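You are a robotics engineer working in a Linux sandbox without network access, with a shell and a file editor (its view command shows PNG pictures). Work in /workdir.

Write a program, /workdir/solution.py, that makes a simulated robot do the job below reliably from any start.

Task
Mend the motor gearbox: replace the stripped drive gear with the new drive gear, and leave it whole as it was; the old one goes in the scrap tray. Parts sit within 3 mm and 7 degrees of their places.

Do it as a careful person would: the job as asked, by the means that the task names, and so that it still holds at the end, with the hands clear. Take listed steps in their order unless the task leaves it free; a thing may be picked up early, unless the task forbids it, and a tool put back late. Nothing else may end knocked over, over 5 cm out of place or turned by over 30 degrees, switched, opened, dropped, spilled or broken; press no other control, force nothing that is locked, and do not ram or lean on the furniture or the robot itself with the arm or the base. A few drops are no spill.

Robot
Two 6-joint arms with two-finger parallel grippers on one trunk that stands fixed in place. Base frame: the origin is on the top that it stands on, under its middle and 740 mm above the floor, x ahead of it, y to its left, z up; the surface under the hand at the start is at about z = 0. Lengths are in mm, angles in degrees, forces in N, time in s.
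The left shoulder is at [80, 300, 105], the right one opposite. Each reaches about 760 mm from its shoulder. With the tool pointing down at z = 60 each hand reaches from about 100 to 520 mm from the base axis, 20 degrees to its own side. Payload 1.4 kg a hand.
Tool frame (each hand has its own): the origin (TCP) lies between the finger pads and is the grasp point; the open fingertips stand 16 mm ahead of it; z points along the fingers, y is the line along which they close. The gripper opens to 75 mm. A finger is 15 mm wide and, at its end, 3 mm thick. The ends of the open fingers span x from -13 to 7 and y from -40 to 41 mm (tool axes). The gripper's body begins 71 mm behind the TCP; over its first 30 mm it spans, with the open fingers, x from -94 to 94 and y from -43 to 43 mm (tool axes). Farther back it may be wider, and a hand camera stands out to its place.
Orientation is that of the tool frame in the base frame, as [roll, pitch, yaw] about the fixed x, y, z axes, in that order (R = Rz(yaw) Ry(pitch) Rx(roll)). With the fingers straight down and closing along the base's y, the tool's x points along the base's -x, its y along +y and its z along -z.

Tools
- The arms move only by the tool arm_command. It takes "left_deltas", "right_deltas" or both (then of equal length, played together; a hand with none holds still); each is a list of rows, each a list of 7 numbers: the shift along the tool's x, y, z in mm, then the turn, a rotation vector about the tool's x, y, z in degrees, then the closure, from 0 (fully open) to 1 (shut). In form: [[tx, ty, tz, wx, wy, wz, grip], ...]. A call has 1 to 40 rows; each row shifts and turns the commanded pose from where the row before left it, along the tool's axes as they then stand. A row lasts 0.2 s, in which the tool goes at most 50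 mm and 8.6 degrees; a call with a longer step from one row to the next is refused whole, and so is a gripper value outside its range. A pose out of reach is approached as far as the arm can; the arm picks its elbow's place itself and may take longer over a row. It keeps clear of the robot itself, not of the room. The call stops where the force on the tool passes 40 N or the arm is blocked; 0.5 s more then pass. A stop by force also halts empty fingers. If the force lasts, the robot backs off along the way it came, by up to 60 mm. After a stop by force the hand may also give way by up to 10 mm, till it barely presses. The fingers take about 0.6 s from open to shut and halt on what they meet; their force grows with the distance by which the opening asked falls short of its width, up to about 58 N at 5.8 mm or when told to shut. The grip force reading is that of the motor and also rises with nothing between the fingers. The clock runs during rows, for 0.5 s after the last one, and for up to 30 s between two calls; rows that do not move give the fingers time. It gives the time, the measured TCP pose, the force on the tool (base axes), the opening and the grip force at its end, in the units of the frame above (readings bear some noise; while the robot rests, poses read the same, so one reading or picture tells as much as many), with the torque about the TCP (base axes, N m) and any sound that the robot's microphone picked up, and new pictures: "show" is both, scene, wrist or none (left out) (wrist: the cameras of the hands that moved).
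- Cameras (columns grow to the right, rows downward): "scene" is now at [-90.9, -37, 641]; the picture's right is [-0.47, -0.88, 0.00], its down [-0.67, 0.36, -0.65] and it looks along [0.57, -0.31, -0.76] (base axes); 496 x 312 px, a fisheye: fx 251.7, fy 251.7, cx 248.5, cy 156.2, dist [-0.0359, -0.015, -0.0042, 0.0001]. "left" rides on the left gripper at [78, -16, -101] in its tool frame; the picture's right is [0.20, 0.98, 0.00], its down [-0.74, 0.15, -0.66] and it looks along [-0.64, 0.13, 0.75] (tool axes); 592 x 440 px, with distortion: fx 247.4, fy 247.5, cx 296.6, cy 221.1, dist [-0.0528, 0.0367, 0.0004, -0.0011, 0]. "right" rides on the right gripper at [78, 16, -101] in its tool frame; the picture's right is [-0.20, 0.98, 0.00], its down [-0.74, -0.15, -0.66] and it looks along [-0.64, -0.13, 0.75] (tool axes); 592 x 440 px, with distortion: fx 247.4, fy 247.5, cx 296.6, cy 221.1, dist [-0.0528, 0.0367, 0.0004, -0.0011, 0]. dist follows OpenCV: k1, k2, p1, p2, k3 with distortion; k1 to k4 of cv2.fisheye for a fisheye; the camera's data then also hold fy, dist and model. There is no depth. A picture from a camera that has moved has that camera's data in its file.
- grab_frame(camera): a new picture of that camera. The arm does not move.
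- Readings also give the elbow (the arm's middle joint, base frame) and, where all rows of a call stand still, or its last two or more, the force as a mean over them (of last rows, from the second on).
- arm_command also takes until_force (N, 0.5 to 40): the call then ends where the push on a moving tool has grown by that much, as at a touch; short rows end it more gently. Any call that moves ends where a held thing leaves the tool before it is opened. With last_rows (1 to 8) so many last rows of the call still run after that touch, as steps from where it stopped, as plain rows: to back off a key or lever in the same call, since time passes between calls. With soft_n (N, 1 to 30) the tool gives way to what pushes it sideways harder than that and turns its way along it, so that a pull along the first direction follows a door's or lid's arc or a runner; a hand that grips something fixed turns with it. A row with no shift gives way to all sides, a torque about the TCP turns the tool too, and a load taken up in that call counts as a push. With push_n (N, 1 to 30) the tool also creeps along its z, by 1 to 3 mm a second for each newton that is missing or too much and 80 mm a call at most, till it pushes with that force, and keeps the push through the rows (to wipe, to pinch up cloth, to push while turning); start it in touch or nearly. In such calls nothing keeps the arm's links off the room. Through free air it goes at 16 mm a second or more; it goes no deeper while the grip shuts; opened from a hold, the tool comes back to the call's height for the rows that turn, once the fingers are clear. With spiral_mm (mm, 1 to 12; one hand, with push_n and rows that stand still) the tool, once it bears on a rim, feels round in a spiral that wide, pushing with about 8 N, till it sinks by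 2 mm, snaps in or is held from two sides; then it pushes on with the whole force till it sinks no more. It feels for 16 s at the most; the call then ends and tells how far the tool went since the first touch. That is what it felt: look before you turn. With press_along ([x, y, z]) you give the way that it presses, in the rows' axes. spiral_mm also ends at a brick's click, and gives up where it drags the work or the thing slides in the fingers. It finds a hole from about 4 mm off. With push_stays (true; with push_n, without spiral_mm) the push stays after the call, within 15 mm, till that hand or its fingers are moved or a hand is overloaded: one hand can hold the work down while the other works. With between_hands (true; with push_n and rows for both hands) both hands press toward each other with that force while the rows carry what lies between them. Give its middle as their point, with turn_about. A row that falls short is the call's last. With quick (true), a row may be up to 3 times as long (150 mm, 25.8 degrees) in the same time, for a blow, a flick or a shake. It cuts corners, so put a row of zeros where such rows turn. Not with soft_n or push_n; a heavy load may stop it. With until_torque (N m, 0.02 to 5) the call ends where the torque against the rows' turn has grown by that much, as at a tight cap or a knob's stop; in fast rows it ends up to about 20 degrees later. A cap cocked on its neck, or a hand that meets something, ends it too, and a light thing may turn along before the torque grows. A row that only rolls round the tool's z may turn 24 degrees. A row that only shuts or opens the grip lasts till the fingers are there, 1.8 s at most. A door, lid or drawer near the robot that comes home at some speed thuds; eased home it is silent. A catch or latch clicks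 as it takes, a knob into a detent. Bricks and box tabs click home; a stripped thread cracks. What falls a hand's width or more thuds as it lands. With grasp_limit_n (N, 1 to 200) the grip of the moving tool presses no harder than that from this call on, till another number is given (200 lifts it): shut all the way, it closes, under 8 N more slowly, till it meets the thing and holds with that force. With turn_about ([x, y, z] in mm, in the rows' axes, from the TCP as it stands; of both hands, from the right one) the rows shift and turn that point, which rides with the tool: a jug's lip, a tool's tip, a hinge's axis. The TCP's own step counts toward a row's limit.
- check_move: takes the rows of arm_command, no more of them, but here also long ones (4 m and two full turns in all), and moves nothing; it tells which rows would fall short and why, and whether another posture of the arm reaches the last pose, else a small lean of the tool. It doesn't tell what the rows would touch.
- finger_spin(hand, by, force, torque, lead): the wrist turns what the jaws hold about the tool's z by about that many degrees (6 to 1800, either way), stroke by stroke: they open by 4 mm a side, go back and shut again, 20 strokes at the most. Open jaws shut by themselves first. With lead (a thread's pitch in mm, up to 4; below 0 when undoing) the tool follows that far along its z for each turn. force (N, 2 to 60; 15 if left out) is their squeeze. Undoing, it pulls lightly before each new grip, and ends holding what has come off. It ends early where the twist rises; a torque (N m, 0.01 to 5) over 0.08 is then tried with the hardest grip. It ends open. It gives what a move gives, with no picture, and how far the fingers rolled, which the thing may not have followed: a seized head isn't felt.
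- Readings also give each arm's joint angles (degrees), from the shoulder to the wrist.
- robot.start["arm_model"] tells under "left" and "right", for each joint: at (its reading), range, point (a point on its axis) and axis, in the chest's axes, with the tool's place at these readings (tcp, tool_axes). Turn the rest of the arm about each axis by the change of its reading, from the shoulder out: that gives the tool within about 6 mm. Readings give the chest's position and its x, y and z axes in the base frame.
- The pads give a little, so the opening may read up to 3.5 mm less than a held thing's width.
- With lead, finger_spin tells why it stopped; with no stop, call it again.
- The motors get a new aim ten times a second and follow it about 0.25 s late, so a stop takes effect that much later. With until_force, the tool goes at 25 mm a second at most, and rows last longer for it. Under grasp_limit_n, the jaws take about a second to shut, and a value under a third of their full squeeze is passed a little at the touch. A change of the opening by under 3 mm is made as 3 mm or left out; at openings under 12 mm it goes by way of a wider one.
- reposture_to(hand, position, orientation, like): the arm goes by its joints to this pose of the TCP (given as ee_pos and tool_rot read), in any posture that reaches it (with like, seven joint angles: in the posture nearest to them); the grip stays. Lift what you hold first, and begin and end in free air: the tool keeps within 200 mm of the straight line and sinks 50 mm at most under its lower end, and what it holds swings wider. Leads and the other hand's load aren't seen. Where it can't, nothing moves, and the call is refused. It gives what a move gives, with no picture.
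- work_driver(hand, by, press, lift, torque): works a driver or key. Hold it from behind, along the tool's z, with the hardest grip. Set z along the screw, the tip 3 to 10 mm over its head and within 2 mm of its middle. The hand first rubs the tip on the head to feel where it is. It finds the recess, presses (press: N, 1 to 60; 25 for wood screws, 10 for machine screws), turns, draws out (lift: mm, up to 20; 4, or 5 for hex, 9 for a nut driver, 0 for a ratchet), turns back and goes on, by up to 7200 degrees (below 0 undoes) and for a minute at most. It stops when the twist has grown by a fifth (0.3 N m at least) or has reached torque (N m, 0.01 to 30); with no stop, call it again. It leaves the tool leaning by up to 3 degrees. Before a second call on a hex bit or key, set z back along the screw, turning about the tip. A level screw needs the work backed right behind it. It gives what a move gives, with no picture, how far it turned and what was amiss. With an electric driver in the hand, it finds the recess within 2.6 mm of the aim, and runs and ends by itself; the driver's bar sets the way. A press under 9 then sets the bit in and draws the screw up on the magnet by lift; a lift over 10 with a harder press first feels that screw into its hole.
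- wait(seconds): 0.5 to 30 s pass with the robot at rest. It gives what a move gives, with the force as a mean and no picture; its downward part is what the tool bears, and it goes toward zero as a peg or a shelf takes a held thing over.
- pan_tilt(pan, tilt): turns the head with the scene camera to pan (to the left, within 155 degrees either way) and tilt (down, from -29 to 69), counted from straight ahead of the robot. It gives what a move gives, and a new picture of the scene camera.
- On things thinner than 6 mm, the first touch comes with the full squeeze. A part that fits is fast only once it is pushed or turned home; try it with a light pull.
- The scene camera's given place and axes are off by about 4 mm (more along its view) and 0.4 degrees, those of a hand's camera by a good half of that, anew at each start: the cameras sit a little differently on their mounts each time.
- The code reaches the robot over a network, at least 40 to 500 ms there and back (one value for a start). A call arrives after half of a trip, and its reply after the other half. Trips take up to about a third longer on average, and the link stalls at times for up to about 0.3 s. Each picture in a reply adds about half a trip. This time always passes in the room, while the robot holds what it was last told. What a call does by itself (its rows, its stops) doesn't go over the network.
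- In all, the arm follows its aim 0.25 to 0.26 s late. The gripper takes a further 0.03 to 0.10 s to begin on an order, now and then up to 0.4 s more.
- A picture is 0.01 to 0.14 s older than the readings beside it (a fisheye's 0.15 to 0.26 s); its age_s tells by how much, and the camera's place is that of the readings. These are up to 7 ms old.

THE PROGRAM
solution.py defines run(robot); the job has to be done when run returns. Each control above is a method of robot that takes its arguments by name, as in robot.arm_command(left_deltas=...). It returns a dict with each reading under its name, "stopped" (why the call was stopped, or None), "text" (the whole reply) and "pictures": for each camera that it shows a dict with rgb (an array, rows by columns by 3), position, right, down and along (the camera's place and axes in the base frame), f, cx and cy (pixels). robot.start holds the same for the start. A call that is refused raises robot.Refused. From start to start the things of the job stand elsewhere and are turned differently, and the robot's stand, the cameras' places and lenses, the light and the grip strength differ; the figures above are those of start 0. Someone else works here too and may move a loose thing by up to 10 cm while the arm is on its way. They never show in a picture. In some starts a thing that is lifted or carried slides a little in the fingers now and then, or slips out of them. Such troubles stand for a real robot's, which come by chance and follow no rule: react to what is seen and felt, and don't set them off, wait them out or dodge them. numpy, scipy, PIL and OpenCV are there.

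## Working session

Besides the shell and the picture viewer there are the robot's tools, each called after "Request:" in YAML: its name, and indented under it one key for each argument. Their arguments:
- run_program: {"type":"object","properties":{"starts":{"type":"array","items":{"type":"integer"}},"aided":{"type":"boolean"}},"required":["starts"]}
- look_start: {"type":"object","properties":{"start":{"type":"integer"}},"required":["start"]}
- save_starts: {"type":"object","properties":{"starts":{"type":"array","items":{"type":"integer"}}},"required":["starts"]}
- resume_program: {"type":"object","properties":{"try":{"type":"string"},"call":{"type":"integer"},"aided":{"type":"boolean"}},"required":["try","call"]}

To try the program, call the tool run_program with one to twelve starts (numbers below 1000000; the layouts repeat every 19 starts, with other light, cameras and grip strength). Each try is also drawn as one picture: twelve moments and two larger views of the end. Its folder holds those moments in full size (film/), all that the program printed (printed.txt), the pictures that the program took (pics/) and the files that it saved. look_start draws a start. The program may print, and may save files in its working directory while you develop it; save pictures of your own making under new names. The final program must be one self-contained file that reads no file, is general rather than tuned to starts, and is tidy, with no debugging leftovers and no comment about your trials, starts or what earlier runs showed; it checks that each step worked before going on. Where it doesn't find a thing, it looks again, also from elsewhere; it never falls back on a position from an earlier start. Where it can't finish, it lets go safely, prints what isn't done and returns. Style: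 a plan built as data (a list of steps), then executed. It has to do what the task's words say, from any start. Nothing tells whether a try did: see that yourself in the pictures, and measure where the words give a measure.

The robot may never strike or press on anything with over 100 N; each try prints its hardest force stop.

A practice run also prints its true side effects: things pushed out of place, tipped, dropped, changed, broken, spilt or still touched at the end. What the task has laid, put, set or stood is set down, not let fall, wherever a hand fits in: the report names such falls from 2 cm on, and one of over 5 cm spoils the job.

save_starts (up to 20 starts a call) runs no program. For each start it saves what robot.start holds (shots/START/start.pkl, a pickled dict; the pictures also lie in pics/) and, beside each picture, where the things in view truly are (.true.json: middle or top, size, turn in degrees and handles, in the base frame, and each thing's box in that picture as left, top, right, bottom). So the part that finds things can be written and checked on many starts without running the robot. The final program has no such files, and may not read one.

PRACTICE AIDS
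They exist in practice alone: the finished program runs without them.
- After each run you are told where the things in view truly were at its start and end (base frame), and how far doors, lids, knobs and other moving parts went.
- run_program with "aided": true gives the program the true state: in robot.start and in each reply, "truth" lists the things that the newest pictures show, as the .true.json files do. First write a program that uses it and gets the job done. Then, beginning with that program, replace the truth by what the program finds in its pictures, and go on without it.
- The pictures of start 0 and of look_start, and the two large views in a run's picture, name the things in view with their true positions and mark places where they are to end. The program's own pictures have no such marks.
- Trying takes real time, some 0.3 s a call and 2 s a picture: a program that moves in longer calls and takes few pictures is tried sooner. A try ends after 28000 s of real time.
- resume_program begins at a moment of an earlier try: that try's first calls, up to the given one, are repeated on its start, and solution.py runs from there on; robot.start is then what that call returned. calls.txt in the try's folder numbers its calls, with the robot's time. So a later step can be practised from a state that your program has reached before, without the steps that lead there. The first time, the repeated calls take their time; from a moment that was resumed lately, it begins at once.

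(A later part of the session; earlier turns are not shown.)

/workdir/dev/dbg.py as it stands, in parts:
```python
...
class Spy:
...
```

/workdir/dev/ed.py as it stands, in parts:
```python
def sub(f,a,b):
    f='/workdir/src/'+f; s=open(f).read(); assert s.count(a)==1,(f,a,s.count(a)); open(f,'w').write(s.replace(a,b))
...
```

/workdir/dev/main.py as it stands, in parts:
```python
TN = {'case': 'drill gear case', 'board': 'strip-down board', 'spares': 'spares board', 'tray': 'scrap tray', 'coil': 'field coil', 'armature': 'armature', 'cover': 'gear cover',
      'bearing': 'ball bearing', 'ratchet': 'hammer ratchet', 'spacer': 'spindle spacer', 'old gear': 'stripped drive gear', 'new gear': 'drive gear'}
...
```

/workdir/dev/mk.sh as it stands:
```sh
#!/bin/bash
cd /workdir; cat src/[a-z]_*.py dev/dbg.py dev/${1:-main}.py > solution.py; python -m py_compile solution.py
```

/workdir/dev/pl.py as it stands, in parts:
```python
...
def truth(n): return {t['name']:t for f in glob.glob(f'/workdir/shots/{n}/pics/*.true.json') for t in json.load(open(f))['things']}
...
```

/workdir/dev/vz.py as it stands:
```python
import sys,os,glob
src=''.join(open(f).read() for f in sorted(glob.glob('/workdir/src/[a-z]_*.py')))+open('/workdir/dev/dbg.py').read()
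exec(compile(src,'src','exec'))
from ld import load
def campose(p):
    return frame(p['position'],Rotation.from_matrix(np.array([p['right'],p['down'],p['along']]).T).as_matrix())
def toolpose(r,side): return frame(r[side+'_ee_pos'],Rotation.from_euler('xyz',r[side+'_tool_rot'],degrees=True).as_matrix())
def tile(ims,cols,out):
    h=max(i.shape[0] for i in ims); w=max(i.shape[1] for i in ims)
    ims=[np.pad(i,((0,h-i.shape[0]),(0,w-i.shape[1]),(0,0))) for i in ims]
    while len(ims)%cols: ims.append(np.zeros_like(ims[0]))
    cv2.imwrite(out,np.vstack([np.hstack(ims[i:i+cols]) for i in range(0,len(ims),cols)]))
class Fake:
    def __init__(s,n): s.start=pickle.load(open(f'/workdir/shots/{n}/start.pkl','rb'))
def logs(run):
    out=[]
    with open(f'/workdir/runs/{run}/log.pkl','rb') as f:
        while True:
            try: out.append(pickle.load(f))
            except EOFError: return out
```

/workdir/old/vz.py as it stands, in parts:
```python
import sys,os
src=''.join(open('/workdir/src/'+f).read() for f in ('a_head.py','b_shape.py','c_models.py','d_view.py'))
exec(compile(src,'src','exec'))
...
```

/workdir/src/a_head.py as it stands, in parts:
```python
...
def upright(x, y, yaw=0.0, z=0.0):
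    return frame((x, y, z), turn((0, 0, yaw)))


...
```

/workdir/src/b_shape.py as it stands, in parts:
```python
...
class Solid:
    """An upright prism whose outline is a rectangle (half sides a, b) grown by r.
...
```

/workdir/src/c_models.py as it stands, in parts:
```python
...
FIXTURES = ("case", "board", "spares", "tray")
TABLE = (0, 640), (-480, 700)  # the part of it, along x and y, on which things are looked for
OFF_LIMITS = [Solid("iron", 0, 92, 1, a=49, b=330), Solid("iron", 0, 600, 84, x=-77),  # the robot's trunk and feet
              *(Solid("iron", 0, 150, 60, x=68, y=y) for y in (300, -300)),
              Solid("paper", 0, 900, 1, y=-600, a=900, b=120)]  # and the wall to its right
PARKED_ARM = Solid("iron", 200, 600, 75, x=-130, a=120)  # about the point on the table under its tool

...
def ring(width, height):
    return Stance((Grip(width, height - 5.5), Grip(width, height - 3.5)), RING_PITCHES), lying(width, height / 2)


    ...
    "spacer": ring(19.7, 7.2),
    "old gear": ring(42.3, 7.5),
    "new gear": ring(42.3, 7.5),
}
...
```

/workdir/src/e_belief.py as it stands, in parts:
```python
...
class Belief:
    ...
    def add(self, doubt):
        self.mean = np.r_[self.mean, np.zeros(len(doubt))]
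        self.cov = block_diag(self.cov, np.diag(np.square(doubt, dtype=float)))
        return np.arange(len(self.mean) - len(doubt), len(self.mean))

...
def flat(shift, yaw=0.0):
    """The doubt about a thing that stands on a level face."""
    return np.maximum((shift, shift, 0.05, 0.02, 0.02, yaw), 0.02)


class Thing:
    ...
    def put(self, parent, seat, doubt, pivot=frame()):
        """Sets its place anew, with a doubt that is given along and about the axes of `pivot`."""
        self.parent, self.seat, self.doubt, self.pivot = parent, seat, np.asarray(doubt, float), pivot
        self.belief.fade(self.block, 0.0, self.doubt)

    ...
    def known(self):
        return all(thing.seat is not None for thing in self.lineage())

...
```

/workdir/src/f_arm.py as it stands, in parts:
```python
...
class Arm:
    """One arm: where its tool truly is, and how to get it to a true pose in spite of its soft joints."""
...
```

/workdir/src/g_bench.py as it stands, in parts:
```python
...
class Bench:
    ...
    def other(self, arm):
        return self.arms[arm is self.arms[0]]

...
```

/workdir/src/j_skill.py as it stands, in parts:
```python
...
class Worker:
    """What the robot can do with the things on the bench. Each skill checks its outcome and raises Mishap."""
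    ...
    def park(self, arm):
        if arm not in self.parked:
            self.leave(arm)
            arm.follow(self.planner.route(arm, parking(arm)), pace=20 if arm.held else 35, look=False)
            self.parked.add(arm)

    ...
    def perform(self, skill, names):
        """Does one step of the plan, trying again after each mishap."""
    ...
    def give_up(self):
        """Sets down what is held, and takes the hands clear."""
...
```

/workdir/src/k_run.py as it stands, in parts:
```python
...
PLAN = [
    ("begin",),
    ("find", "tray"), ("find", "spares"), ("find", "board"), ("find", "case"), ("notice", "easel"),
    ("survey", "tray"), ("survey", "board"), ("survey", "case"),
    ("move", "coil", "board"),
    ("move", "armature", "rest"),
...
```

View /tmp/m.jpg

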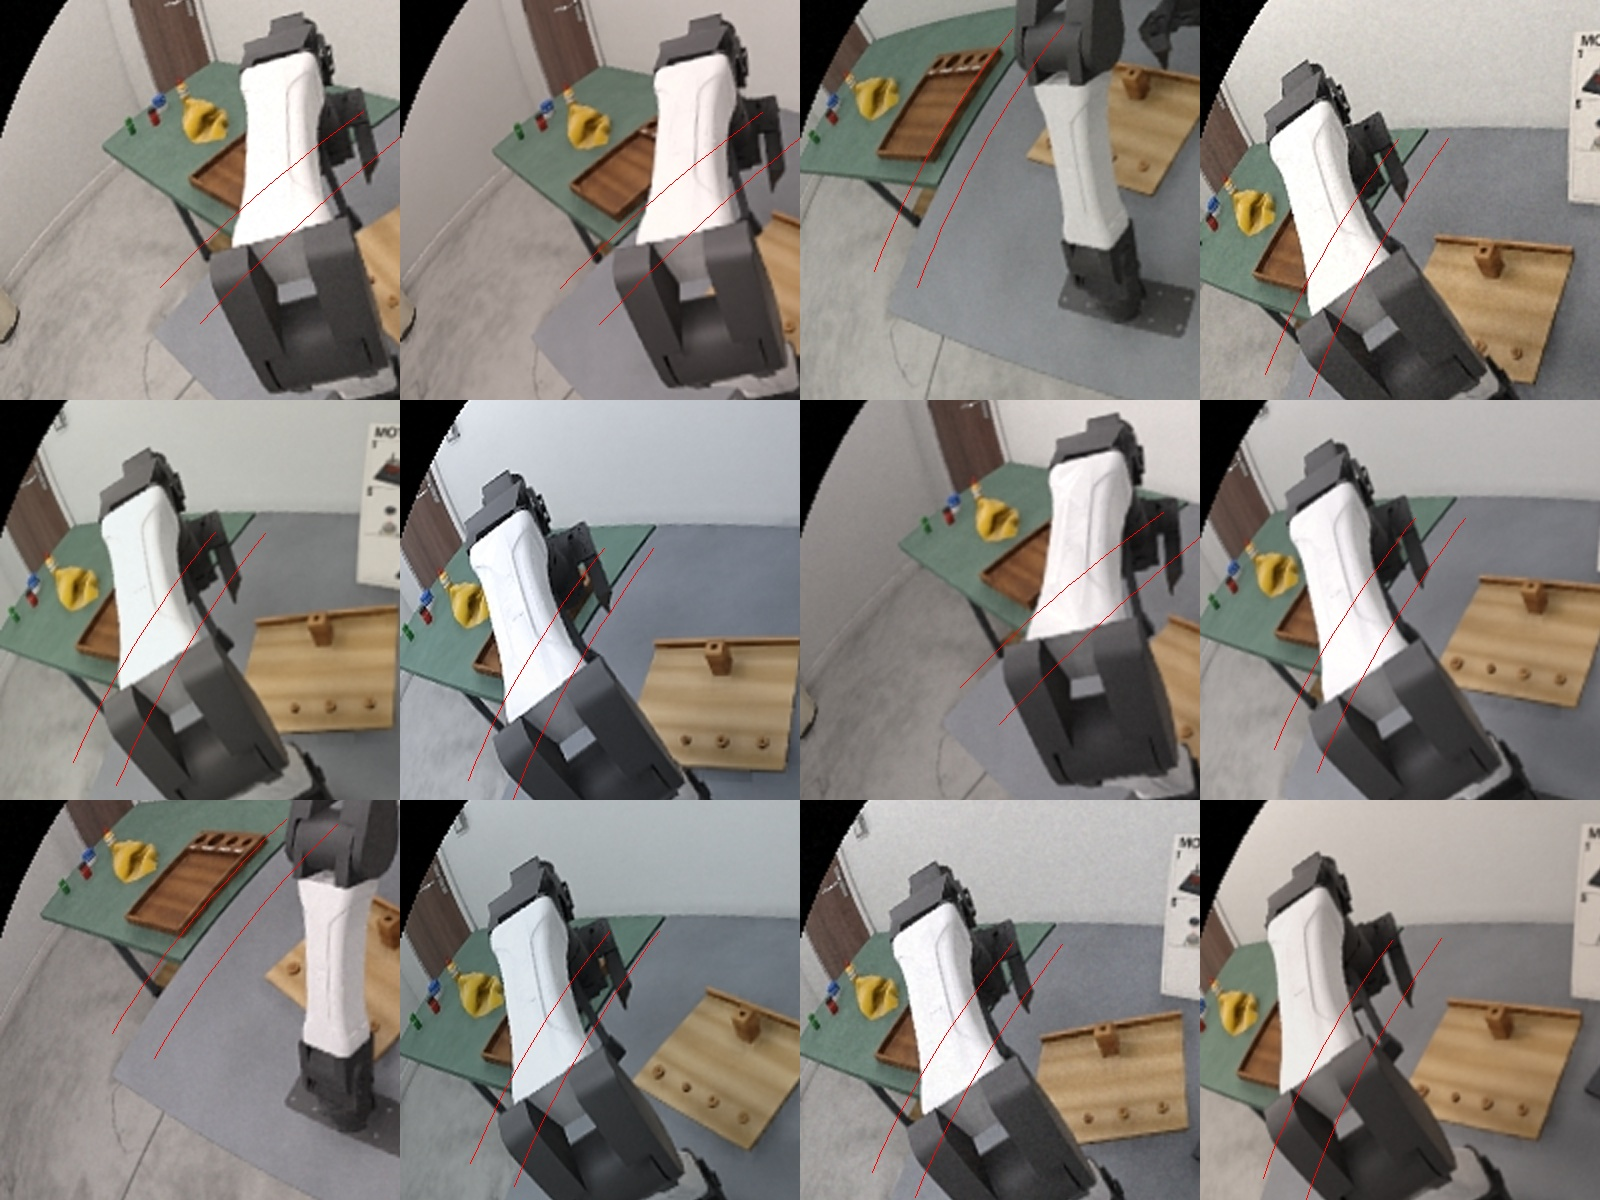

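```bash
cd /workdir/dev; export OMP_NUM_THREADS=1; python - <<'E'
from ed import *
sub('c_models.py','TABLE = (0, 640), (-480, 700)','TABLE = (0, 720), (-480, 820)')
sub('c_models.py','''              Solid("paper", 0, 900, 1, y=-600, a=900, b=120)]  # and the wall to its right
''','''              Solid("paper", 0, 900, 1, y=-600, a=900, b=120),  # the wall to its right
              Solid("oak", 0, 30, 1, y=1060, a=900, b=200)]  # and what lies on the bench to its left
''')
sub('c_models.py','''    "old gear": ring(42.3, 7.5),
    "new gear": ring(42.3, 7.5),''','''    "old gear": ring(42.3, 9),
    "new gear": ring(42.3, 9),''')
E
cat > chaos_tail.py <<'E'
# ---- practice only: lets parts fall on their way, to try the recovery
DROP = {'due': set(), 'armed': False}
_travel = Worker.travel
def travel(s, arm, goal):
    if arm.held and arm.held.name in DROP['due']:
        if not s.bench.other(arm).offers: s.park(s.bench.other(arm))
        DROP['armed'] = True
    return _travel(s, arm, goal)
Worker.travel = travel
_send = Arm.send
def send(s, aims, look):
    if not (DROP['armed'] and s.held and len(aims) > 12): return _send(s, aims, look)
    DROP['armed'] = False; DROP['due'].discard(s.held.name); k = int(CH.integers(3, min(len(aims) - 5, 36))); real = s.robot
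    class Open:
        Refused = real.Refused
        def arm_command(_, **kw):
            for row in kw[s.side + '_deltas'][k:]: row[6] = 0
            return real.arm_command(**kw)
    s.robot = Open(); print('#%d DROP' % SPY.n, s.held.name, 'at', aims[k][:3, 3].round())
    try: return _send(s, aims[:k + 3], False)
    finally: s.robot = real
Arm.send = send
def run(robot):
    global SPY, CH
    SPY = Spy(robot); CH = np.random.default_rng(int(abs(robot.start['pictures']['scene']['position'][0]) * 1000)); w = Worker(SPY); gone = set()
    for number, (skill, *names) in enumerate(PLAN):
        if gone & set(names): continue
        if number >= LAST: break
        DROP['due'] = {names[0]} if skill == 'move' and CH.random() < ODDS(names[0], names[1]) else set(); n0 = SPY.n; due = bool(DROP['due'])
        try:
            w.perform(skill, names)
            if due: print('   OK', *names, SPY.n - n0, 'calls')
        except Stuck as reason:
            t = SPY.truth.get(TN[names[0]], {}); print('   FAILED', *names, reason, t.get('centre'), t.get('tilt')); w.give_up()
            if skill != 'move' or w.bench.things[names[0]].parent is w.bench.things['case']: break
            gone.add(names[0])
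            if not w.bench.things[names[0]].known(): w.bench.things[names[0]].put(None, upright(3000, 0), flat(1))
    print('calls', SPY.n, 'time', SPY.last.get('time_s'), 'cpu %.0f' % time.process_time())
E
cat > mkc.sh <<'E'
#!/bin/bash
# mkc.sh LAST 'odds expression of part, to'
cd /workdir/dev; (cat main.py chaos_tail.py; echo "LAST = $1"; echo "def ODDS(part, to): return $2") > chaos.py; ./mk.sh chaos
E
chmod +x mkc.sh; ./mkc.sh 14 1; python -c "
from vz import *
print(PLAN[13],PLAN[16])"
```

```text
('move', 'ratchet', 'board') ('move', 'new gear', 'case')
```

Request:
run_program:
  starts: [28,29,30,31,32,33,34,35]
  aided: true

```text
start 28: the program ran to its end; ended at 781 s after 164 calls; force stops 0; side effects: none; picture: runs/017_start28/film.png
truly, at the start (base frame, mm): drill gear case middle [287.0, 115.0, 51.0], turned -116.0 degrees; drive gear middle [338.0, -41.0, 22.0], turned -89.0 degrees; armature middle [281.0, 104.0, 125.0], turned -116.0 degrees; field coil middle [281.0, 104.0, 136.0], turned -116.0 degrees; gear cover middle [287.0, 115.0, 86.0], turned -116.0 degrees; scrap top [410.0, -209.0, 4.0], turned -96.0 degrees; scrap tray middle [410.0, -209.0, 14.0], turned -96.0 degrees; strip-down board middle [270.0, 414.0, 33.0], turned -96.0 degrees; gearbox leaflet middle [572.0, 127.0, 133.0], turned -96.0 degrees; spares board middle [343.0, -41.0, 13.0], turned -89.0 degrees
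truly, at the end (base frame, mm): drill gear case middle [287.0, 115.0, 51.0], turned -116.0 degrees; drive gear middle [338.0, -41.0, 22.0], turned -89.0 degrees; hammer ratchet middle [257.0, 443.0, 14.0], turned -58.0 degrees; ball bearing middle [317.0, 480.0, 13.0], turned -81.0 degrees; armature middle [329.0, 401.0, 80.0], turned 70.0 degrees; field coil middle [266.0, 513.0, 35.0], turned -31.0 degrees; gear cover middle [301.0, 329.0, 33.0], turned 57.0 degrees; stripped drive gear middle [292.0, 127.0, 73.0], turned -116.0 degrees; scrap top [410.0, -209.0, 4.0], turned -96.0 degrees; strip-down board middle [269.0, 415.0, 33.0], turned -96.0 degrees; scrap tray middle [410.0, -209.0, 14.0], turned -96.0 degrees; spares board middle [343.0, -41.0, 13.0], turned -89.0 degrees; gearbox leaflet middle [572.0, 127.0, 133.0], turned -96.0 degrees
#23 DROP coil at [279. 524. 221.]
#24 heard: thud
#24 put left board - the coil slipped from the fingers
move coil to board: the coil slipped from the fingers
#28 find coil (array([271., 519.,  35.]), 'lean 0', 'yaw -81', None)
   OK coil board 20 calls
#44 DROP armature at [352. 323. 246.]
#45 heard: thud
#45 put left rest - the armature slipped from the fingers
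move armature to rest: the armature slipped from the fingers
#48 find armature (array([361., 373.,  35.]), 'lean 88', 'yaw 74', None)
#64 find armature (array([216.,  -7.,  17.]), 'lean 90', 'yaw 115', None)
#64 put left (None, array([236., -72.,  17.]), 90)
#74 settle left 0.9 rest - the left hand halted: out of reach
move armature to rest: the left hand halted: out of reach
#75 regain - the left hand halted: out of reach
move armature to rest: the left hand halted: out of reach
#76 regain - the left hand halted: out of reach
move armature to rest: the left hand halted: out of reach
#77 regain - the left hand halted: out of reach
move armature to rest: the left hand halted: out of reach
#78 regain - the left hand halted: out of reach
move armature to rest: the left hand halted: out of reach
#79 regain - the left hand halted: out of reach
move armature to rest: the left hand halted: out of reach
   FAILED armature rest the left hand halted: out of reach [339.0, 400.0, 159.0] 5
#80 put left rest - the left hand halted: out of reach
letting go: the left hand halted: out of reach
#81 put left rest - the left hand halted: out of reach
letting go: the left hand halted: out of reach
#100 heard: pop
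#100 DROP cover at [298. 127. 184.]
#101 put left board - the cover slipped from the fingers
move cover to board: the cover slipped from the fingers
#104 find cover (array([286., 124.,  86.]), 'lean 12', 'yaw -118', None)
   OK cover board 25 calls
#125 DROP bearing at [356. 485. 147.]
#126 heard: thud
#126 put left board - the bearing slipped from the fingers
move bearing to board: the bearing slipped from the fingers
#129 find bearing (array([356., 490.,  13.]), 'lean 0', 'yaw -53', None)
   OK bearing board 24 calls
#148 DROP ratchet at [268. 404. 164.]
#149 heard: thud
#149 put left board - the ratchet slipped from the fingers
move ratchet to board: the ratchet slipped from the fingers
#152 find ratchet (array([275., 404.,  13.]), 'lean 0', 'yaw -8', None)
   OK ratchet board 22 calls
calls 164 time 780.5 cpu 381

start 29: the program ran to its end; ended at 1053 s after 177 calls; force stops 0; side effects: none; picture: runs/017_start29/film.png
truly, at the start (base frame, mm): drill gear case middle [360.0, 145.0, 51.0], turned -89.0 degrees; drive gear middle [335.0, -1.0, 22.0], turned -99.0 degrees; armature middle [360.0, 132.0, 125.0], turned -89.0 degrees; field coil middle [360.0, 132.0, 136.0], turned -89.0 degrees; gear cover middle [360.0, 145.0, 86.0], turned -89.0 degrees; scrap top [265.0, -177.0, 4.0], turned -56.0 degrees; gearbox leaflet middle [560.0, 175.0, 133.0], turned -90.0 degrees; strip-down board middle [294.0, 444.0, 33.0], turned -108.0 degrees; scrap tray middle [265.0, -177.0, 14.0], turned -56.0 degrees; spares board middle [340.0, -2.0, 13.0], turned -99.0 degrees
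truly, at the end (base frame, mm): drill gear case middle [360.0, 145.0, 51.0], turned -89.0 degrees; drive gear middle [335.0, -1.0, 22.0], turned -99.0 degrees; hammer ratchet middle [297.0, 546.0, 14.0], turned 8.0 degrees; armature middle [349.0, 417.0, 80.0], turned -14.0 degrees; field coil middle [289.0, 476.0, 35.0], turned -22.0 degrees; gear cover middle [280.0, 359.0, 33.0], turned -35.0 degrees; stripped drive gear middle [359.0, 158.0, 73.0], turned -89.0 degrees; scrap top [265.0, -177.0, 4.0], turned -56.0 degrees; strip-down board middle [293.0, 444.0, 33.0], turned -108.0 degrees; scrap tray middle [265.0, -177.0, 14.0], turned -56.0 degrees; spares board middle [340.0, -2.0, 13.0], turned -99.0 degrees; gearbox leaflet middle [560.0, 175.0, 133.0], turned -90.0 degrees
#26 DROP coil at [386. 264. 276.]
#27 heard: thud
#27 put left board - the coil slipped from the fingers
move coil to board: the coil slipped from the fingers
#32 find coil (array([381., 259.,  26.]), 'lean 0', 'yaw 175', None)
   OK coil board 22 calls
#46 DROP armature at [372. 165. 252.]
#47 put left rest - the armature slipped from the fingers
move armature to rest: the armature slipped from the fingers
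#55 find armature (array([284., 270.,  17.]), 'lean 90', 'yaw -53', None)
#67 find armature (array([204., -31.,  17.]), 'lean 90', 'yaw 26', None)
#67 put left (None, array([144., -62.,  17.]), 90)
   OK armature rest 44 calls
#90 heard: pop
#90 DROP cover at [356. 193. 172.]
#91 put left board - the cover slipped from the fingers
move cover to board: the cover slipped from the fingers
#107 find cover (array([338., 255.,  36.]), 'lean 158', 'yaw -96', None)
#130 put right (None, array([202.,   0.,   0.]), 0)
#132 find cover (array([201.,  -1.,  24.]), 'lean 0', 'yaw -115', None)
#132 hand_over left 
   OK cover board 57 calls
#146 DROP bearing at [394. 251. 192.]
#147 heard: thud
#147 put left board - the bearing slipped from the fingers
move bearing to board: the bearing slipped from the fingers
#150 find bearing (array([406., 256.,   4.]), 'lean 0', 'yaw -16', None)
   OK bearing board 17 calls
#163 DROP ratchet at [396. 280. 195.]
#164 heard: thud
#164 put left board - the ratchet slipped from the fingers
move ratchet to board: the ratchet slipped from the fingers
#167 find ratchet (array([391., 271.,   4.]), 'lean 0', 'yaw 4', None)
   OK ratchet board 18 calls
calls 177 time 1053.2 cpu 621

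start 30: the program ran to its end; ended at 769 s after 155 calls; force stops 0; side effects: none; picture: runs/017_start30/film.png
truly, at the start (base frame, mm): drill gear case middle [398.0, 135.0, 51.0], turned -113.0 degrees; drive gear middle [375.0, -62.0, 22.0], turned -89.0 degrees; armature middle [393.0, 123.0, 125.0], turned -113.0 degrees; field coil middle [393.0, 123.0, 136.0], turned -113.0 degrees; gear cover middle [398.0, 135.0, 86.0], turned -113.0 degrees; scrap top [292.0, -204.0, 4.0], turned -92.0 degrees; scrap tray middle [292.0, -204.0, 14.0], turned -92.0 degrees; strip-down board middle [265.0, 378.0, 33.0], turned -91.0 degrees; gearbox leaflet middle [592.0, 182.0, 133.0], turned -88.0 degrees; spares board middle [380.0, -62.0, 13.0], turned -89.0 degrees
truly, at the end (base frame, mm): drill gear case middle [398.0, 135.0, 51.0], turned -113.0 degrees; drive gear middle [375.0, -62.0, 22.0], turned -89.0 degrees; spindle spacer middle [403.0, 147.0, 82.0], turned -112.0 degrees; hammer ratchet middle [233.0, 283.0, 14.0], turned 37.0 degrees; ball bearing middle [334.0, 450.0, 13.0], turned -97.0 degrees; armature middle [326.0, 373.0, 80.0], turned 139.0 degrees; field coil middle [278.0, 478.0, 35.0], turned -49.0 degrees; gear cover middle [304.0, 298.0, 33.0], turned -51.0 degrees; stripped drive gear middle [403.0, 147.0, 73.0], turned -113.0 degrees; scrap top [292.0, -204.0, 4.0], turned -92.0 degrees; strip-down board middle [264.0, 381.0, 33.0], turned -90.0 degrees; scrap tray middle [292.0, -204.0, 14.0], turned -92.0 degrees; spares board middle [380.0, -62.0, 13.0], turned -89.0 degrees; gearbox leaflet middle [592.0, 182.0, 133.0], turned -88.0 degrees
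#16 notice easel None
#27 DROP coil at [274. 484. 275.]
#28 heard: thud
#28 put left board - the coil slipped from the fingers
move coil to board: the coil slipped from the fingers
#32 find coil (array([292., 467.,  38.]), 'lean 3', 'yaw -142', None)
   OK coil board 20 calls
#47 DROP armature at [396. 196. 257.]
#48 heard: thud
#48 put left rest - the armature slipped from the fingers
move armature to rest: the armature slipped from the fingers
#52 find armature (array([358., 280.,  26.]), 'lean 90', 'yaw 6', None)
   OK armature rest 24 calls
#74 heard: pop
#74 DROP cover at [338. 271. 170.]
#75 heard: thud
#75 put left board - the cover slipped from the fingers
move cover to board: the cover slipped from the fingers
#78 find cover (array([340., 267.,  33.]), 'lean 0', 'yaw -66', None)
#81 settle left 1.3 cover - something is in the way of the left hand
move cover to board: something is in the way of the left hand
   OK cover board 27 calls
#99 DROP bearing at [333. 489.  83.]
#100 heard: thud
#100 put left board - the bearing slipped from the fingers
move bearing to board: the bearing slipped from the fingers
#103 find bearing (array([342., 482.,  13.]), 'lean 0', 'yaw -46', None)
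   OK bearing board 19 calls
#118 DROP ratchet at [402. 190. 201.]
#119 heard: thud
#119 put left board - the ratchet slipped from the fingers
move ratchet to board: the ratchet slipped from the fingers
#122 find ratchet (array([431., 261.,   4.]), 'lean 180', 'yaw 78', None)
#143 put right (None, array([202.,   0.,   0.]), 0)
#145 find ratchet (array([200.,   0.,   4.]), 'lean 0', 'yaw -122', None)
#145 hand_over left 
   OK ratchet board 42 calls
calls 155 time 768.5 cpu 458

start 31: the program ran to its end; ended at 903 s after 156 calls; force stops 0; side effects: none; picture: runs/017_start31/film.png
truly, at the start (base frame, mm): drill gear case middle [354.0, 109.0, 51.0], turned -131.0 degrees; drive gear middle [337.0, -58.0, 22.0], turned -88.0 degrees; armature middle [345.0, 99.0, 125.0], turned -131.0 degrees; field coil middle [345.0, 99.0, 136.0], turned -131.0 degrees; gear cover middle [354.0, 109.0, 86.0], turned -131.0 degrees; scrap top [354.0, -200.0, 4.0], turned -64.0 degrees; scrap tray middle [354.0, -200.0, 14.0], turned -64.0 degrees; strip-down board middle [267.0, 411.0, 33.0], turned -75.0 degrees; gearbox leaflet middle [596.0, 192.0, 133.0], turned -87.0 degrees; spares board middle [342.0, -58.0, 13.0], turned -88.0 degrees
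truly, at the end (base frame, mm): drill gear case middle [354.0, 109.0, 51.0], turned -131.0 degrees; drive gear middle [337.0, -58.0, 22.0], turned -88.0 degrees; hammer ratchet middle [283.0, 401.0, 14.0], turned -107.0 degrees; ball bearing middle [269.0, 297.0, 13.0], turned 37.0 degrees; armature middle [495.0, 346.0, 18.0], turned 8.0 degrees; field coil middle [254.0, 510.0, 35.0], turned -4.0 degrees; gear cover middle [328.0, 341.0, 33.0], turned -171.0 degrees; stripped drive gear middle [363.0, 119.0, 73.0], turned -131.0 degrees; scrap top [354.0, -200.0, 4.0], turned -64.0 degrees; strip-down board middle [267.0, 411.0, 33.0], turned -75.0 degrees; scrap tray middle [354.0, -200.0, 14.0], turned -64.0 degrees; spares board middle [342.0, -58.0, 13.0], turned -88.0 degrees; gearbox leaflet middle [610.0, 188.0, 133.0], turned -91.0 degrees
#23 DROP coil at [302. 472. 277.]
#24 heard: thud
#24 put left board - the coil slipped from the fingers
move coil to board: the coil slipped from the fingers
#28 find coil (array([308., 462.,  39.]), 'lean 4', 'yaw -140', None)
   OK coil board 19 calls
#43 DROP armature at [366. 341. 253.]
#44 heard: thud
#44 put left rest - the armature slipped from the fingers
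move armature to rest: the armature slipped from the fingers
#55 find armature (array([498., 346.,  17.]), 'lean 90', 'yaw 97', None)
#55 move armature rest - the armature cannot be brought to the rest
   FAILED armature rest the armature cannot be brought to the rest [495.0, 346.0, 18.0] 90
#61 heard: pop
#61 DROP cover at [366. 213. 173.]
#62 heard: thud
#62 put left board - the cover slipped from the fingers
move cover to board: the cover slipped from the fingers
#66 find cover (array([238., 326.,  39.]), 'lean 90', 'yaw -128', None)
#85 put right (None, array([202.,   0.,   0.]), 0)
#86 find cover (array([202.,  -1.,  24.]), 'lean 180', 'yaw 64', None)
#86 hand_over left 
#107 find cover (array([331., 343.,  33.]), 'lean 0', 'yaw -171', None)
#107 hand_over right 
   OK cover board 61 calls
#121 DROP bearing at [366. 213. 147.]
#122 heard: thud
#122 put left board - the bearing slipped from the fingers
move bearing to board: the bearing slipped from the fingers
#125 find bearing (array([365., 209.,   4.]), 'lean 0', 'yaw -32', None)
   OK bearing board 22 calls
#143 DROP ratchet at [253. 413. 138.]
#144 heard: thud
#144 put left board - the ratchet slipped from the fingers
move ratchet to board: the ratchet slipped from the fingers
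#147 find ratchet (array([262., 405.,  13.]), 'lean 0', 'yaw 45', None)
   OK ratchet board 17 calls
calls 156 time 902.5 cpu 573

start 32: the program ran to its end; ended at 1204 s after 183 calls; force stops 0; side effects: none; picture: runs/017_start32/film.png
truly, at the start (base frame, mm): drill gear case middle [360.0, 108.0, 51.0], turned -107.0 degrees; drive gear middle [353.0, -47.0, 22.0], turned -99.0 degrees; armature middle [356.0, 95.0, 125.0], turned -107.0 degrees; field coil middle [356.0, 95.0, 136.0], turned -107.0 degrees; gear cover middle [360.0, 108.0, 86.0], turned -107.0 degrees; scrap top [409.0, -194.0, 4.0], turned -115.0 degrees; scrap tray middle [409.0, -194.0, 14.0], turned -115.0 degrees; strip-down board middle [299.0, 380.0, 33.0], turned -114.0 degrees; gearbox leaflet middle [577.0, 210.0, 133.0], turned -89.0 degrees; spares board middle [358.0, -47.0, 13.0], turned -99.0 degrees
truly, at the end (base frame, mm): drill gear case middle [360.0, 108.0, 51.0], turned -107.0 degrees; hammer ratchet middle [258.0, 290.0, 14.0], turned 96.0 degrees; ball bearing middle [316.0, 250.0, 13.0], turned -87.0 degrees; field coil middle [477.0, 197.0, 28.0], turned -49.0 degrees; gear cover middle [361.0, 350.0, 113.0], turned -31.0 degrees; scrap top [409.0, -194.0, 4.0], turned -115.0 degrees; strip-down board middle [299.0, 381.0, 33.0], turned -114.0 degrees; gearbox leaflet middle [610.0, 209.0, 133.0], turned -92.0 degrees
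#25 DROP coil at [373. 131. 273.]
#26 heard: thud
#26 put left board - the coil slipped from the fingers
move coil to board: the coil slipped from the fingers
#30 find coil (array([467., 208.,  27.]), 'lean 90', 'yaw 44', None)
#30 move coil board - the coil cannot be brought to the board
   FAILED coil board the coil cannot be brought to the board [469.0, 209.0, 27.0] 90
#35 DROP armature at [355. 341. 248.]
#36 heard: thud
#36 put left rest - the armature slipped from the fingers
move armature to rest: the armature slipped from the fingers
#39 find armature (array([438., 309.,  19.]), 'lean 98', 'yaw 150', None)
#52 find armature (array([339., 446.,  26.]), 'lean 90', 'yaw 130', None)
   OK armature rest 34 calls
#72 heard: pop
#72 DROP cover at [361. 364. 212.]
#73 put left board - the cover slipped from the fingers
move cover to board: the cover slipped from the fingers
#103 find cover - the cover was not found
   FAILED cover board the cover was not found [361.0, 350.0, 113.0] 48
#110 DROP bearing at [320. 252. 146.]
#111 heard: thud
#111 put left board - the bearing slipped from the fingers
move bearing to board: the bearing slipped from the fingers
#114 find bearing (array([321., 240.,  13.]), 'lean 0', 'yaw 122', None)
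   OK bearing board 19 calls
#129 DROP ratchet at [335. 231. 154.]
#130 put left board - the ratchet slipped from the fingers
move ratchet to board: the ratchet slipped from the fingers
#135 find ratchet (array([302., 222.,   8.]), 'lean 157', 'yaw -172', None)
#160 find ratchet (array([255., 288.,  13.]), 'lean 180', 'yaw 84', None)
#160 hand_over left 
#176 settle right 3 board - something is in the way of the right hand
move ratchet to board: something is in the way of the right hand
   OK ratchet board 60 calls
calls 183 time 1204.1 cpu 761

start 33: the program ran to its end; ended at 909 s after 183 calls; force stops 0; side effects: none; picture: runs/017_start33/film.png
truly, at the start (base frame, mm): drill gear case middle [405.0, 115.0, 51.0], turned -59.0 degrees; drive gear middle [367.0, -50.0, 22.0], turned -92.0 degrees; armature middle [412.0, 104.0, 125.0], turned -59.0 degrees; field coil middle [412.0, 104.0, 136.0], turned -59.0 degrees; gear cover middle [405.0, 115.0, 86.0], turned -59.0 degrees; scrap top [414.0, -214.0, 4.0], turned -77.0 degrees; scrap tray middle [414.0, -214.0, 14.0], turned -77.0 degrees; strip-down board middle [277.0, 389.0, 33.0], turned -91.0 degrees; gearbox leaflet middle [613.0, 171.0, 133.0], turned -91.0 degrees; spares board middle [372.0, -50.0, 13.0], turned -92.0 degrees
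truly, at the end (base frame, mm): drill gear case middle [405.0, 115.0, 51.0], turned -59.0 degrees; drive gear middle [367.0, -50.0, 22.0], turned -92.0 degrees; spindle spacer middle [399.0, 126.0, 82.0], turned -60.0 degrees; hammer ratchet middle [303.0, 291.0, 14.0], turned -19.0 degrees; ball bearing middle [346.0, 276.0, 13.0], turned -37.0 degrees; armature middle [339.0, 379.0, 80.0], turned -86.0 degrees; field coil middle [277.0, 486.0, 35.0], turned 12.0 degrees; gear cover middle [262.0, 402.0, 33.0], turned -2.0 degrees; stripped drive gear middle [399.0, 126.0, 73.0], turned -60.0 degrees; scrap top [414.0, -214.0, 4.0], turned -77.0 degrees; strip-down board middle [277.0, 389.0, 33.0], turned -91.0 degrees; scrap tray middle [414.0, -214.0, 14.0], turned -77.0 degrees; gearbox leaflet middle [613.0, 171.0, 133.0], turned -91.0 degrees; spares board middle [372.0, -50.0, 13.0], turned -92.0 degrees
#16 notice easel None
#31 DROP coil at [286. 496. 236.]
#32 heard: thud
#32 put left board - the coil slipped from the fingers
move coil to board: the coil slipped from the fingers
#36 find coil (array([280., 493.,  35.]), 'lean 0', 'yaw -129', None)
   OK coil board 24 calls
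#51 DROP armature at [379. 329. 218.]
#52 heard: thud
#52 put left rest - the armature slipped from the fingers
move armature to rest: the armature slipped from the fingers
#55 find armature (array([413., 355.,  23.]), 'lean 103', 'yaw -166', None)
#71 find armature (array([221.,  -5.,  17.]), 'lean 90', 'yaw 25', None)
#71 put left (None, array([160., -39.,  17.]), 90)
   OK armature rest 43 calls
#95 heard: pop
#95 DROP cover at [369. 224. 194.]
#96 heard: thud
#96 put left board - the cover slipped from the fingers
move cover to board: the cover slipped from the fingers
#106 find cover (array([221., 160.,  24.]), 'lean 180', 'yaw -49', None)
#129 put right (None, array([202.,   0.,   0.]), 0)
#130 find cover (array([202.,  -0.,  24.]), 'lean 0', 'yaw -114', None)
#130 hand_over left 
   OK cover board 54 calls
#149 DROP bearing at [357. 263. 109.]
#150 heard: thud
#150 put left board - the bearing slipped from the fingers
move bearing to board: the bearing slipped from the fingers
#153 find bearing (array([361., 253.,  13.]), 'lean 0', 'yaw 65', None)
   OK bearing board 18 calls
#167 DROP ratchet at [367. 218. 156.]
#168 heard: thud
#168 put left board - the ratchet slipped from the fingers
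move ratchet to board: the ratchet slipped from the fingers
#171 find ratchet (array([373., 206.,   4.]), 'lean 0', 'yaw 19', None)
   OK ratchet board 21 calls
calls 183 time 908.6 cpu 515

start 34: the program ran to its end; ended at 877 s after 164 calls; force stops 0; side effects: none; picture: runs/017_start34/film.png
truly, at the start (base frame, mm): drill gear case middle [252.0, 35.0, 51.0], turned -89.0 degrees; drive gear middle [321.0, -126.0, 22.0], turned -119.0 degrees; armature middle [252.0, 22.0, 125.0], turned -89.0 degrees; field coil middle [252.0, 22.0, 136.0], turned -89.0 degrees; gear cover middle [252.0, 35.0, 86.0], turned -89.0 degrees; scrap top [373.0, -314.0, 4.0], turned -120.0 degrees; scrap tray middle [373.0, -314.0, 14.0], turned -120.0 degrees; strip-down board middle [298.0, 270.0, 33.0], turned -96.0 degrees; spares board middle [326.0, -128.0, 13.0], turned -119.0 degrees; gearbox leaflet middle [583.0, -22.0, 133.0], turned -97.0 degrees
truly, at the end (base frame, mm): drill gear case middle [252.0, 35.0, 51.0], turned -89.0 degrees; drive gear middle [321.0, -126.0, 22.0], turned -119.0 degrees; hammer ratchet middle [256.0, 274.0, 14.0], turned -112.0 degrees; ball bearing middle [302.0, 312.0, 13.0], turned 63.0 degrees; armature middle [359.0, 257.0, 80.0], turned -39.0 degrees; field coil middle [346.0, 349.0, 35.0], turned 9.0 degrees; gear cover middle [304.0, 186.0, 33.0], turned 155.0 degrees; stripped drive gear middle [252.0, 48.0, 73.0], turned -89.0 degrees; scrap top [373.0, -314.0, 4.0], turned -120.0 degrees; strip-down board middle [299.0, 270.0, 33.0], turned -96.0 degrees; scrap tray middle [373.0, -314.0, 14.0], turned -120.0 degrees; spares board middle [326.0, -128.0, 13.0], turned -119.0 degrees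; gearbox leaflet middle [583.0, -22.0, 133.0], turned -97.0 degrees
#23 DROP coil at [353. 319. 270.]
#24 heard: thud
#24 put left board - the coil slipped from the fingers
move coil to board: the coil slipped from the fingers
#28 find coil (array([346., 318.,  39.]), 'lean 4', 'yaw -167', None)
   OK coil board 19 calls
#43 DROP armature at [322. 115. 248.]
#44 heard: thud
#44 put left rest - the armature slipped from the fingers
move armature to rest: the armature slipped from the fingers
#48 find armature (array([224., 152.,  26.]), 'lean 90', 'yaw -74', None)
   OK armature rest 27 calls
#71 heard: pop
#71 DROP cover at [276.  85. 170.]
#72 put left board - the cover slipped from the fingers
move cover to board: the cover slipped from the fingers
#81 find cover (array([336., 111.,  28.]), 'lean 171', 'yaw 126', None)
#110 find cover (array([329., 184.,  33.]), 'lean 0', 'yaw -102', None)
#110 hand_over right 
   OK cover board 55 calls
#127 DROP bearing at [271.  99. 154.]
#128 heard: thud
#128 put left board - the bearing slipped from the fingers
move bearing to board: the bearing slipped from the fingers
#131 find bearing (array([267.,  93.,  19.]), 'lean 0', 'yaw -91', None)
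   OK bearing board 22 calls
#147 DROP ratchet at [283. 336. 182.]
#148 heard: thud
#148 put left board - the ratchet slipped from the fingers
move ratchet to board: the ratchet slipped from the fingers
#151 find ratchet (array([287., 323.,  20.]), 'lean 30', 'yaw 149', None)
   OK ratchet board 22 calls
calls 164 time 876.5 cpu 549

start 35: the program ran to its end; ended at 853 s after 173 calls; force stops 0; side effects: none; picture: runs/017_start35/film.png
truly, at the start (base frame, mm): drill gear case middle [422.0, 149.0, 51.0], turned -102.0 degrees; drive gear middle [385.0, -41.0, 22.0], turned -112.0 degrees; armature middle [419.0, 136.0, 125.0], turned -102.0 degrees; field coil middle [419.0, 136.0, 136.0], turned -102.0 degrees; gear cover middle [422.0, 149.0, 86.0], turned -102.0 degrees; scrap top [328.0, -190.0, 4.0], turned -102.0 degrees; scrap tray middle [328.0, -190.0, 14.0], turned -102.0 degrees; strip-down board middle [307.0, 430.0, 33.0], turned -104.0 degrees; gearbox leaflet middle [610.0, 125.0, 133.0], turned -90.0 degrees; spares board middle [389.0, -43.0, 13.0], turned -112.0 degrees
truly, at the end (base frame, mm): drill gear case middle [422.0, 149.0, 51.0], turned -102.0 degrees; drive gear middle [385.0, -41.0, 22.0], turned -112.0 degrees; hammer ratchet middle [336.0, 494.0, 14.0], turned -61.0 degrees; ball bearing middle [283.0, 507.0, 13.0], turned -46.0 degrees; armature middle [366.0, 406.0, 80.0], turned 132.0 degrees; field coil middle [284.0, 445.0, 35.0], turned -34.0 degrees; gear cover middle [299.0, 343.0, 33.0], turned -39.0 degrees; stripped drive gear middle [424.0, 162.0, 73.0], turned -102.0 degrees; scrap top [328.0, -190.0, 4.0], turned -102.0 degrees; strip-down board middle [307.0, 429.0,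 33.0], turned -104.0 degrees; scrap tray middle [328.0, -190.0, 14.0], turned -102.0 degrees; spares board middle [389.0, -43.0, 13.0], turned -112.0 degrees
#16 notice easel None
#30 DROP coil at [309. 470. 226.]
#31 heard: thud
#31 put left board - the coil slipped from the fingers
move coil to board: the coil slipped from the fingers
#35 find coil (array([309., 466.,  35.]), 'lean 0', 'yaw 144', None)
   OK coil board 21 calls
#51 DROP armature at [428. 194. 255.]
#52 heard: thud
#52 put left rest - the armature slipped from the fingers
move armature to rest: the armature slipped from the fingers
#55 find armature (array([473., 250.,  17.]), 'lean 90', 'yaw -119', None)
#70 find armature (array([191.,  -0.,  17.]), 'lean 90', 'yaw 28', None)
#70 put left (None, array([130., -34.,  17.]), 90)
#80 settle left 0.9 rest - the left hand halted: out of reach
move armature to rest: the left hand halted: out of reach
#81 regain - the left hand halted: out of reach
move armature to rest: the left hand halted: out of reach
#82 regain - the left hand halted: out of reach
move armature to rest: the left hand halted: out of reach
#83 regain - the left hand halted: out of reach
move armature to rest: the left hand halted: out of reach
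#84 regain - the left hand halted: out of reach
move armature to rest: the left hand halted: out of reach
#85 put left rest - the left hand halted: out of reach
move armature to rest: the left hand halted: out of reach
   FAILED armature rest the left hand halted: out of reach [371.0, 404.0, 150.0] 4
#86 put left rest - the left hand halted: out of reach
letting go: the left hand halted: out of reach
#108 heard: pop
#108 DROP cover at [302. 344. 137.]
#109 heard: thud
#109 put left board - the cover slipped from the fingers
move cover to board: the cover slipped from the fingers
#112 find cover (array([312., 329.,  33.]), 'lean 0', 'yaw -46', None)
   OK cover board 25 calls
#133 DROP bearing at [285. 515.  80.]
#134 put left board - the bearing slipped from the fingers
move bearing to board: the bearing slipped from the fingers
#138 find bearing (array([298., 507.,  13.]), 'lean 0', 'yaw -168', None)
   OK bearing board 27 calls
#152 seize left ratchet 30.50409657648443 - the left hand halted: out of reach
move ratchet to board: the left hand halted: out of reach
#160 DROP ratchet at [347. 479. 198.]
#161 heard: thud
#161 put left board - the ratchet slipped from the fingers
move ratchet to board: the ratchet slipped from the fingers
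#164 find ratchet (array([365., 471.,  13.]), 'lean 0', 'yaw -17', None)
   OK ratchet board 22 calls
calls 173 time 852.6 cpu 412
```

```bash
cd /workdir/runs; grep -E '#(7[2-7]) ' 017_start28/notes.txt | cut -c1-700 | sed 's/left joints allow[^"]*//' ; echo; grep -E '#(80|81|152) arm' 017_start35/notes.txt | cut -c1-600| sed 's/left joints allow[^"]*//'; echo; for s in 30 33 35; do awk '/>> notice/{p=1} /<< notice/{p=0} p' 017_start$s/notes.txt | grep '<< add' | sed 's/np.float64//g;s/np.int64//g' | cut -c1-200; done; awk '/>> notice/{p=1} /<< notice/{p=0} p' 016_start16/notes.txt | grep '<< add' | sed 's/np.float64//g;s/np.int64//g' | cut -c1-200; grep -h '<< notice' 016*/notes.txt | cut -c1-60 | tr '\n' ' '
```

```text
  #72 arm_command 5 {'show': 'wrist'} t 376.0 left [326.2, 407.2, 155.9] F [-0.1, 0.4, -3.1] w 33.7 57.9  
  #73 arm_command 2 {'show': 'wrist'} t 379.2 left [327.0, 411.4, 158.0] F [0.7, -0.6, -2.9] w 33.7 57.7  
  #74 arm_command 3 {'show': 'wrist'} t 382.9 left [327.9, 412.0, 157.4] F [0.0, -0.8, -3.4] w 33.7 57.8  ['left hand out of reach, approached as far as the arm can: row 2 (row 2: joint 4 at its end (1 is at the shoulder); short by 4.0 mm and 1.0 degrees)', ""]
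  #75 arm_command 6 {'show': 'wrist'} t 383.9 left [329.4, 411.8, 159.9] F [0.2, 0.0, -3.7] w 33.7 57.6  ['left hand out of reach, approached as far as the arm can: row 1 (row 1: joint 4 at its end (1 is at the shoulder); short by 12.0 mm and 1.0 degrees)', ""]
  #76 arm_command 6 {'show': 'wrist'} t 385.0 left [330.0, 411.6, 165.1] F [1.0, 1.3, -3.7] w 33.7 58.5  ['left hand out of reach, approached as far as the arm can: row 1 (row 1: joint 4 at its end (1 is at the shoulder); short by 16.0 mm and 2.0 degrees)', ""]
  #77 arm_command 5 {'show': 'wrist'} t 386.0 left [330.7, 411.0, 167.6] F [-0.2, 0.8, -2.9] w 33.7 58.3  ['left hand out of reach, approached as far as the arm can: row 1 (row 1: joint 4 at its end (1 is at the shoulder); short by 17.0 mm and 2.0 degrees)', ""]

  #80 arm_command 2 {'show': 'wrist'} t 427.8 left [355.5, 405.6, 164.8] F [0.0, -0.6, -2.4] w 33.9 58.1  ['left hand out of reach, approached as far as the arm can: row 1 (row 1: joint 4 at its end (1 is at the shoulder); short by 3.0 mm and 1.0 degrees)', ""]
  #81 arm_command 4 {'show': 'wrist'} t 429.2 left [356.2, 405.2, 165.6] F [-0.4, 0.5, -3.1] w 33.9 58.1  ['left hand out of reach, approached as far as the arm can: row 1 (row 1: joint 4 at its end (1 is at the shoulder); short by 18.0 mm and 2.0 degrees)', ""]
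  #152 arm_command 25 {'show': 'wrist'} t 763.7 left [447.0, 208.6, 207.0] F [-1.4, 0.1, 0.0] w 49.0 0.1  ['left hand out of reach, approached as far as the arm can: row 19 (row 19: joint 4 at its end (1 is at the shoulder); short by 22.0 mm and 4.0 degrees)', ""]

<< add [([14.0, 221.0, 1.0], 0, (-0.4), (0)), ([383.0, 815.0, 1.0], 0, (-0.4), (0)), ([328.0, 745.0, 1.0], 0, (-0.5), (0)), ([206.0, 797.0, 1.0], 0, (-1.1), (0))] 4s
<< add [([656.0, -47.0, 1.0], 0, (-0.8), (0)), ([14.0, 219.0, 2.0], 0, (-0.9), (0)), ([441.0, 715.0, 1.0], 0, (-1.1), (0)), ([344.0, 688.0, 1.0], 0, (-1.2), (0))] 6s
<< add [([478.0, -478.0, 1.0], 0, (-0.3), (0)), ([652.0, -50.0, 2.0], 0, (-1.0), (0)), ([14.0, 218.0, 2.0], 0, (-1.7), (0)), ([280.0, 764.0, 1.0], 0, (-2.2), (0))] 7s
<< add [([200.0, 793.0, 1.0], 0, (-0.2), (0)), ([22.0, 374.0, 1.0], 0, (-0.3), (0)), ([135.0, 774.0, 1.0], 0, (-0.3), (0)), ([341.0, 779.0, 1.0], 0, (-0.4), (0))] 4s
<< add [([688.0, -45.0, 1.0], 0, (-1.0), (0)), ([323.0, 670.0, 1.0], 0, (-1.0), (0)), ([344.0, 777.0, 1.0], 0, (-1.5), (0)), ([23.0, 374.0, 1.0], 0, (-1.5), (0))] 5s
<< add [([685.0, -46.0, 2.0], 0, (-1.2), (0)), ([23.0, 374.0, 1.0], 0, (-2.2), (0)), ([255.0, 534.0, 1.0], 0, (-2.2), (0)), ([347.0, 773.0, -0.0], 0, (-2.3), (0))] 8s
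<< add [([10.0, 223.0, 1.0], 0, (-0.1), (0)), ([312.0, 734.0, 1.0], 0, (-0.1), (0)), ([408.0, 756.0, 1.0], 0, (-0.3), (0)), ([391.0, 766.0, 1.0], 0, (-0.4), (0))] 4s
<< add [([24.0, 243.0, 2.0], 0, (1.4), (0)), ([689.0, -102.0, 2.0], 0, (-0.7), (0)), ([314.0, 656.0, 1.0], 0, (-0.9), (0)), ([399.0, 761.0, 1.0], 0, (-1.1), (0))] 6s
<< add [([25.0, 244.0, 2.0], 0, (2.6), (0)), ([725.0, -257.0, 6.0], 0, (-0.4), (0)), ([687.0, -102.0, 2.0], 0, (-0.9), (0)), ([246.0, 806.0, 1.0], 0, (-1.5), (0))] 7s
<< add [([18.0, 254.0, 1.0], 0, (0.8), (0)), ([496.0, -480.0, 1.0], 0, (-0.1), (0)), ([11.0, 398.0, 1.0], 0, (-0.7), (0)), ([595.0, 110.0, 1.0], 0, (-1.0), (0))] 4s
<< add [([509.0, 129.0, 5.0], 0, (12.3), (0)), ([24.0, 247.0, 2.0], 0, (-0.1), (0)), ([496.0, -480.0, 1.0], 0, (-0.2), (0)), ([285.0, 665.0, 1.0], 0, (-1.0), (0))] 6s
<< notice (array([509., 129.,   1.]), 'lean 0', 'yaw -90', N << notice (array([462., 174.,   1.]), 'lean 0', 'yaw -90', N << notice (array([522., 104.,   1.]), 'lean 0', 'yaw -90', N << notice (array([470., 126.,   1.]), 'lean 0', 'yaw -90', N << notice (array([503., 196.,   1.]), 'lean 0', 'yaw -93', N << notice (array([456.,  51.,   1.]), 'lean 0', 'yaw -87', N << notice (array([475., 131.,   1.]), 'lean 0', 'yaw -89', N << notice (array([494., 115.,   1.]), 'lean 0', 'yaw -95', N << notice (array([464.,  48.,   1.]), 'lean 0', 'yaw -90', N << notice (array([500.,  81.,   1.]), 'lean 0', 'yaw -91', N << notice (array([502., 186.,   1.]), 'lean 0', 'yaw -94', N << notice (array([462., 101.,   1.]), 'lean 0', 'yaw -93', N 
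```

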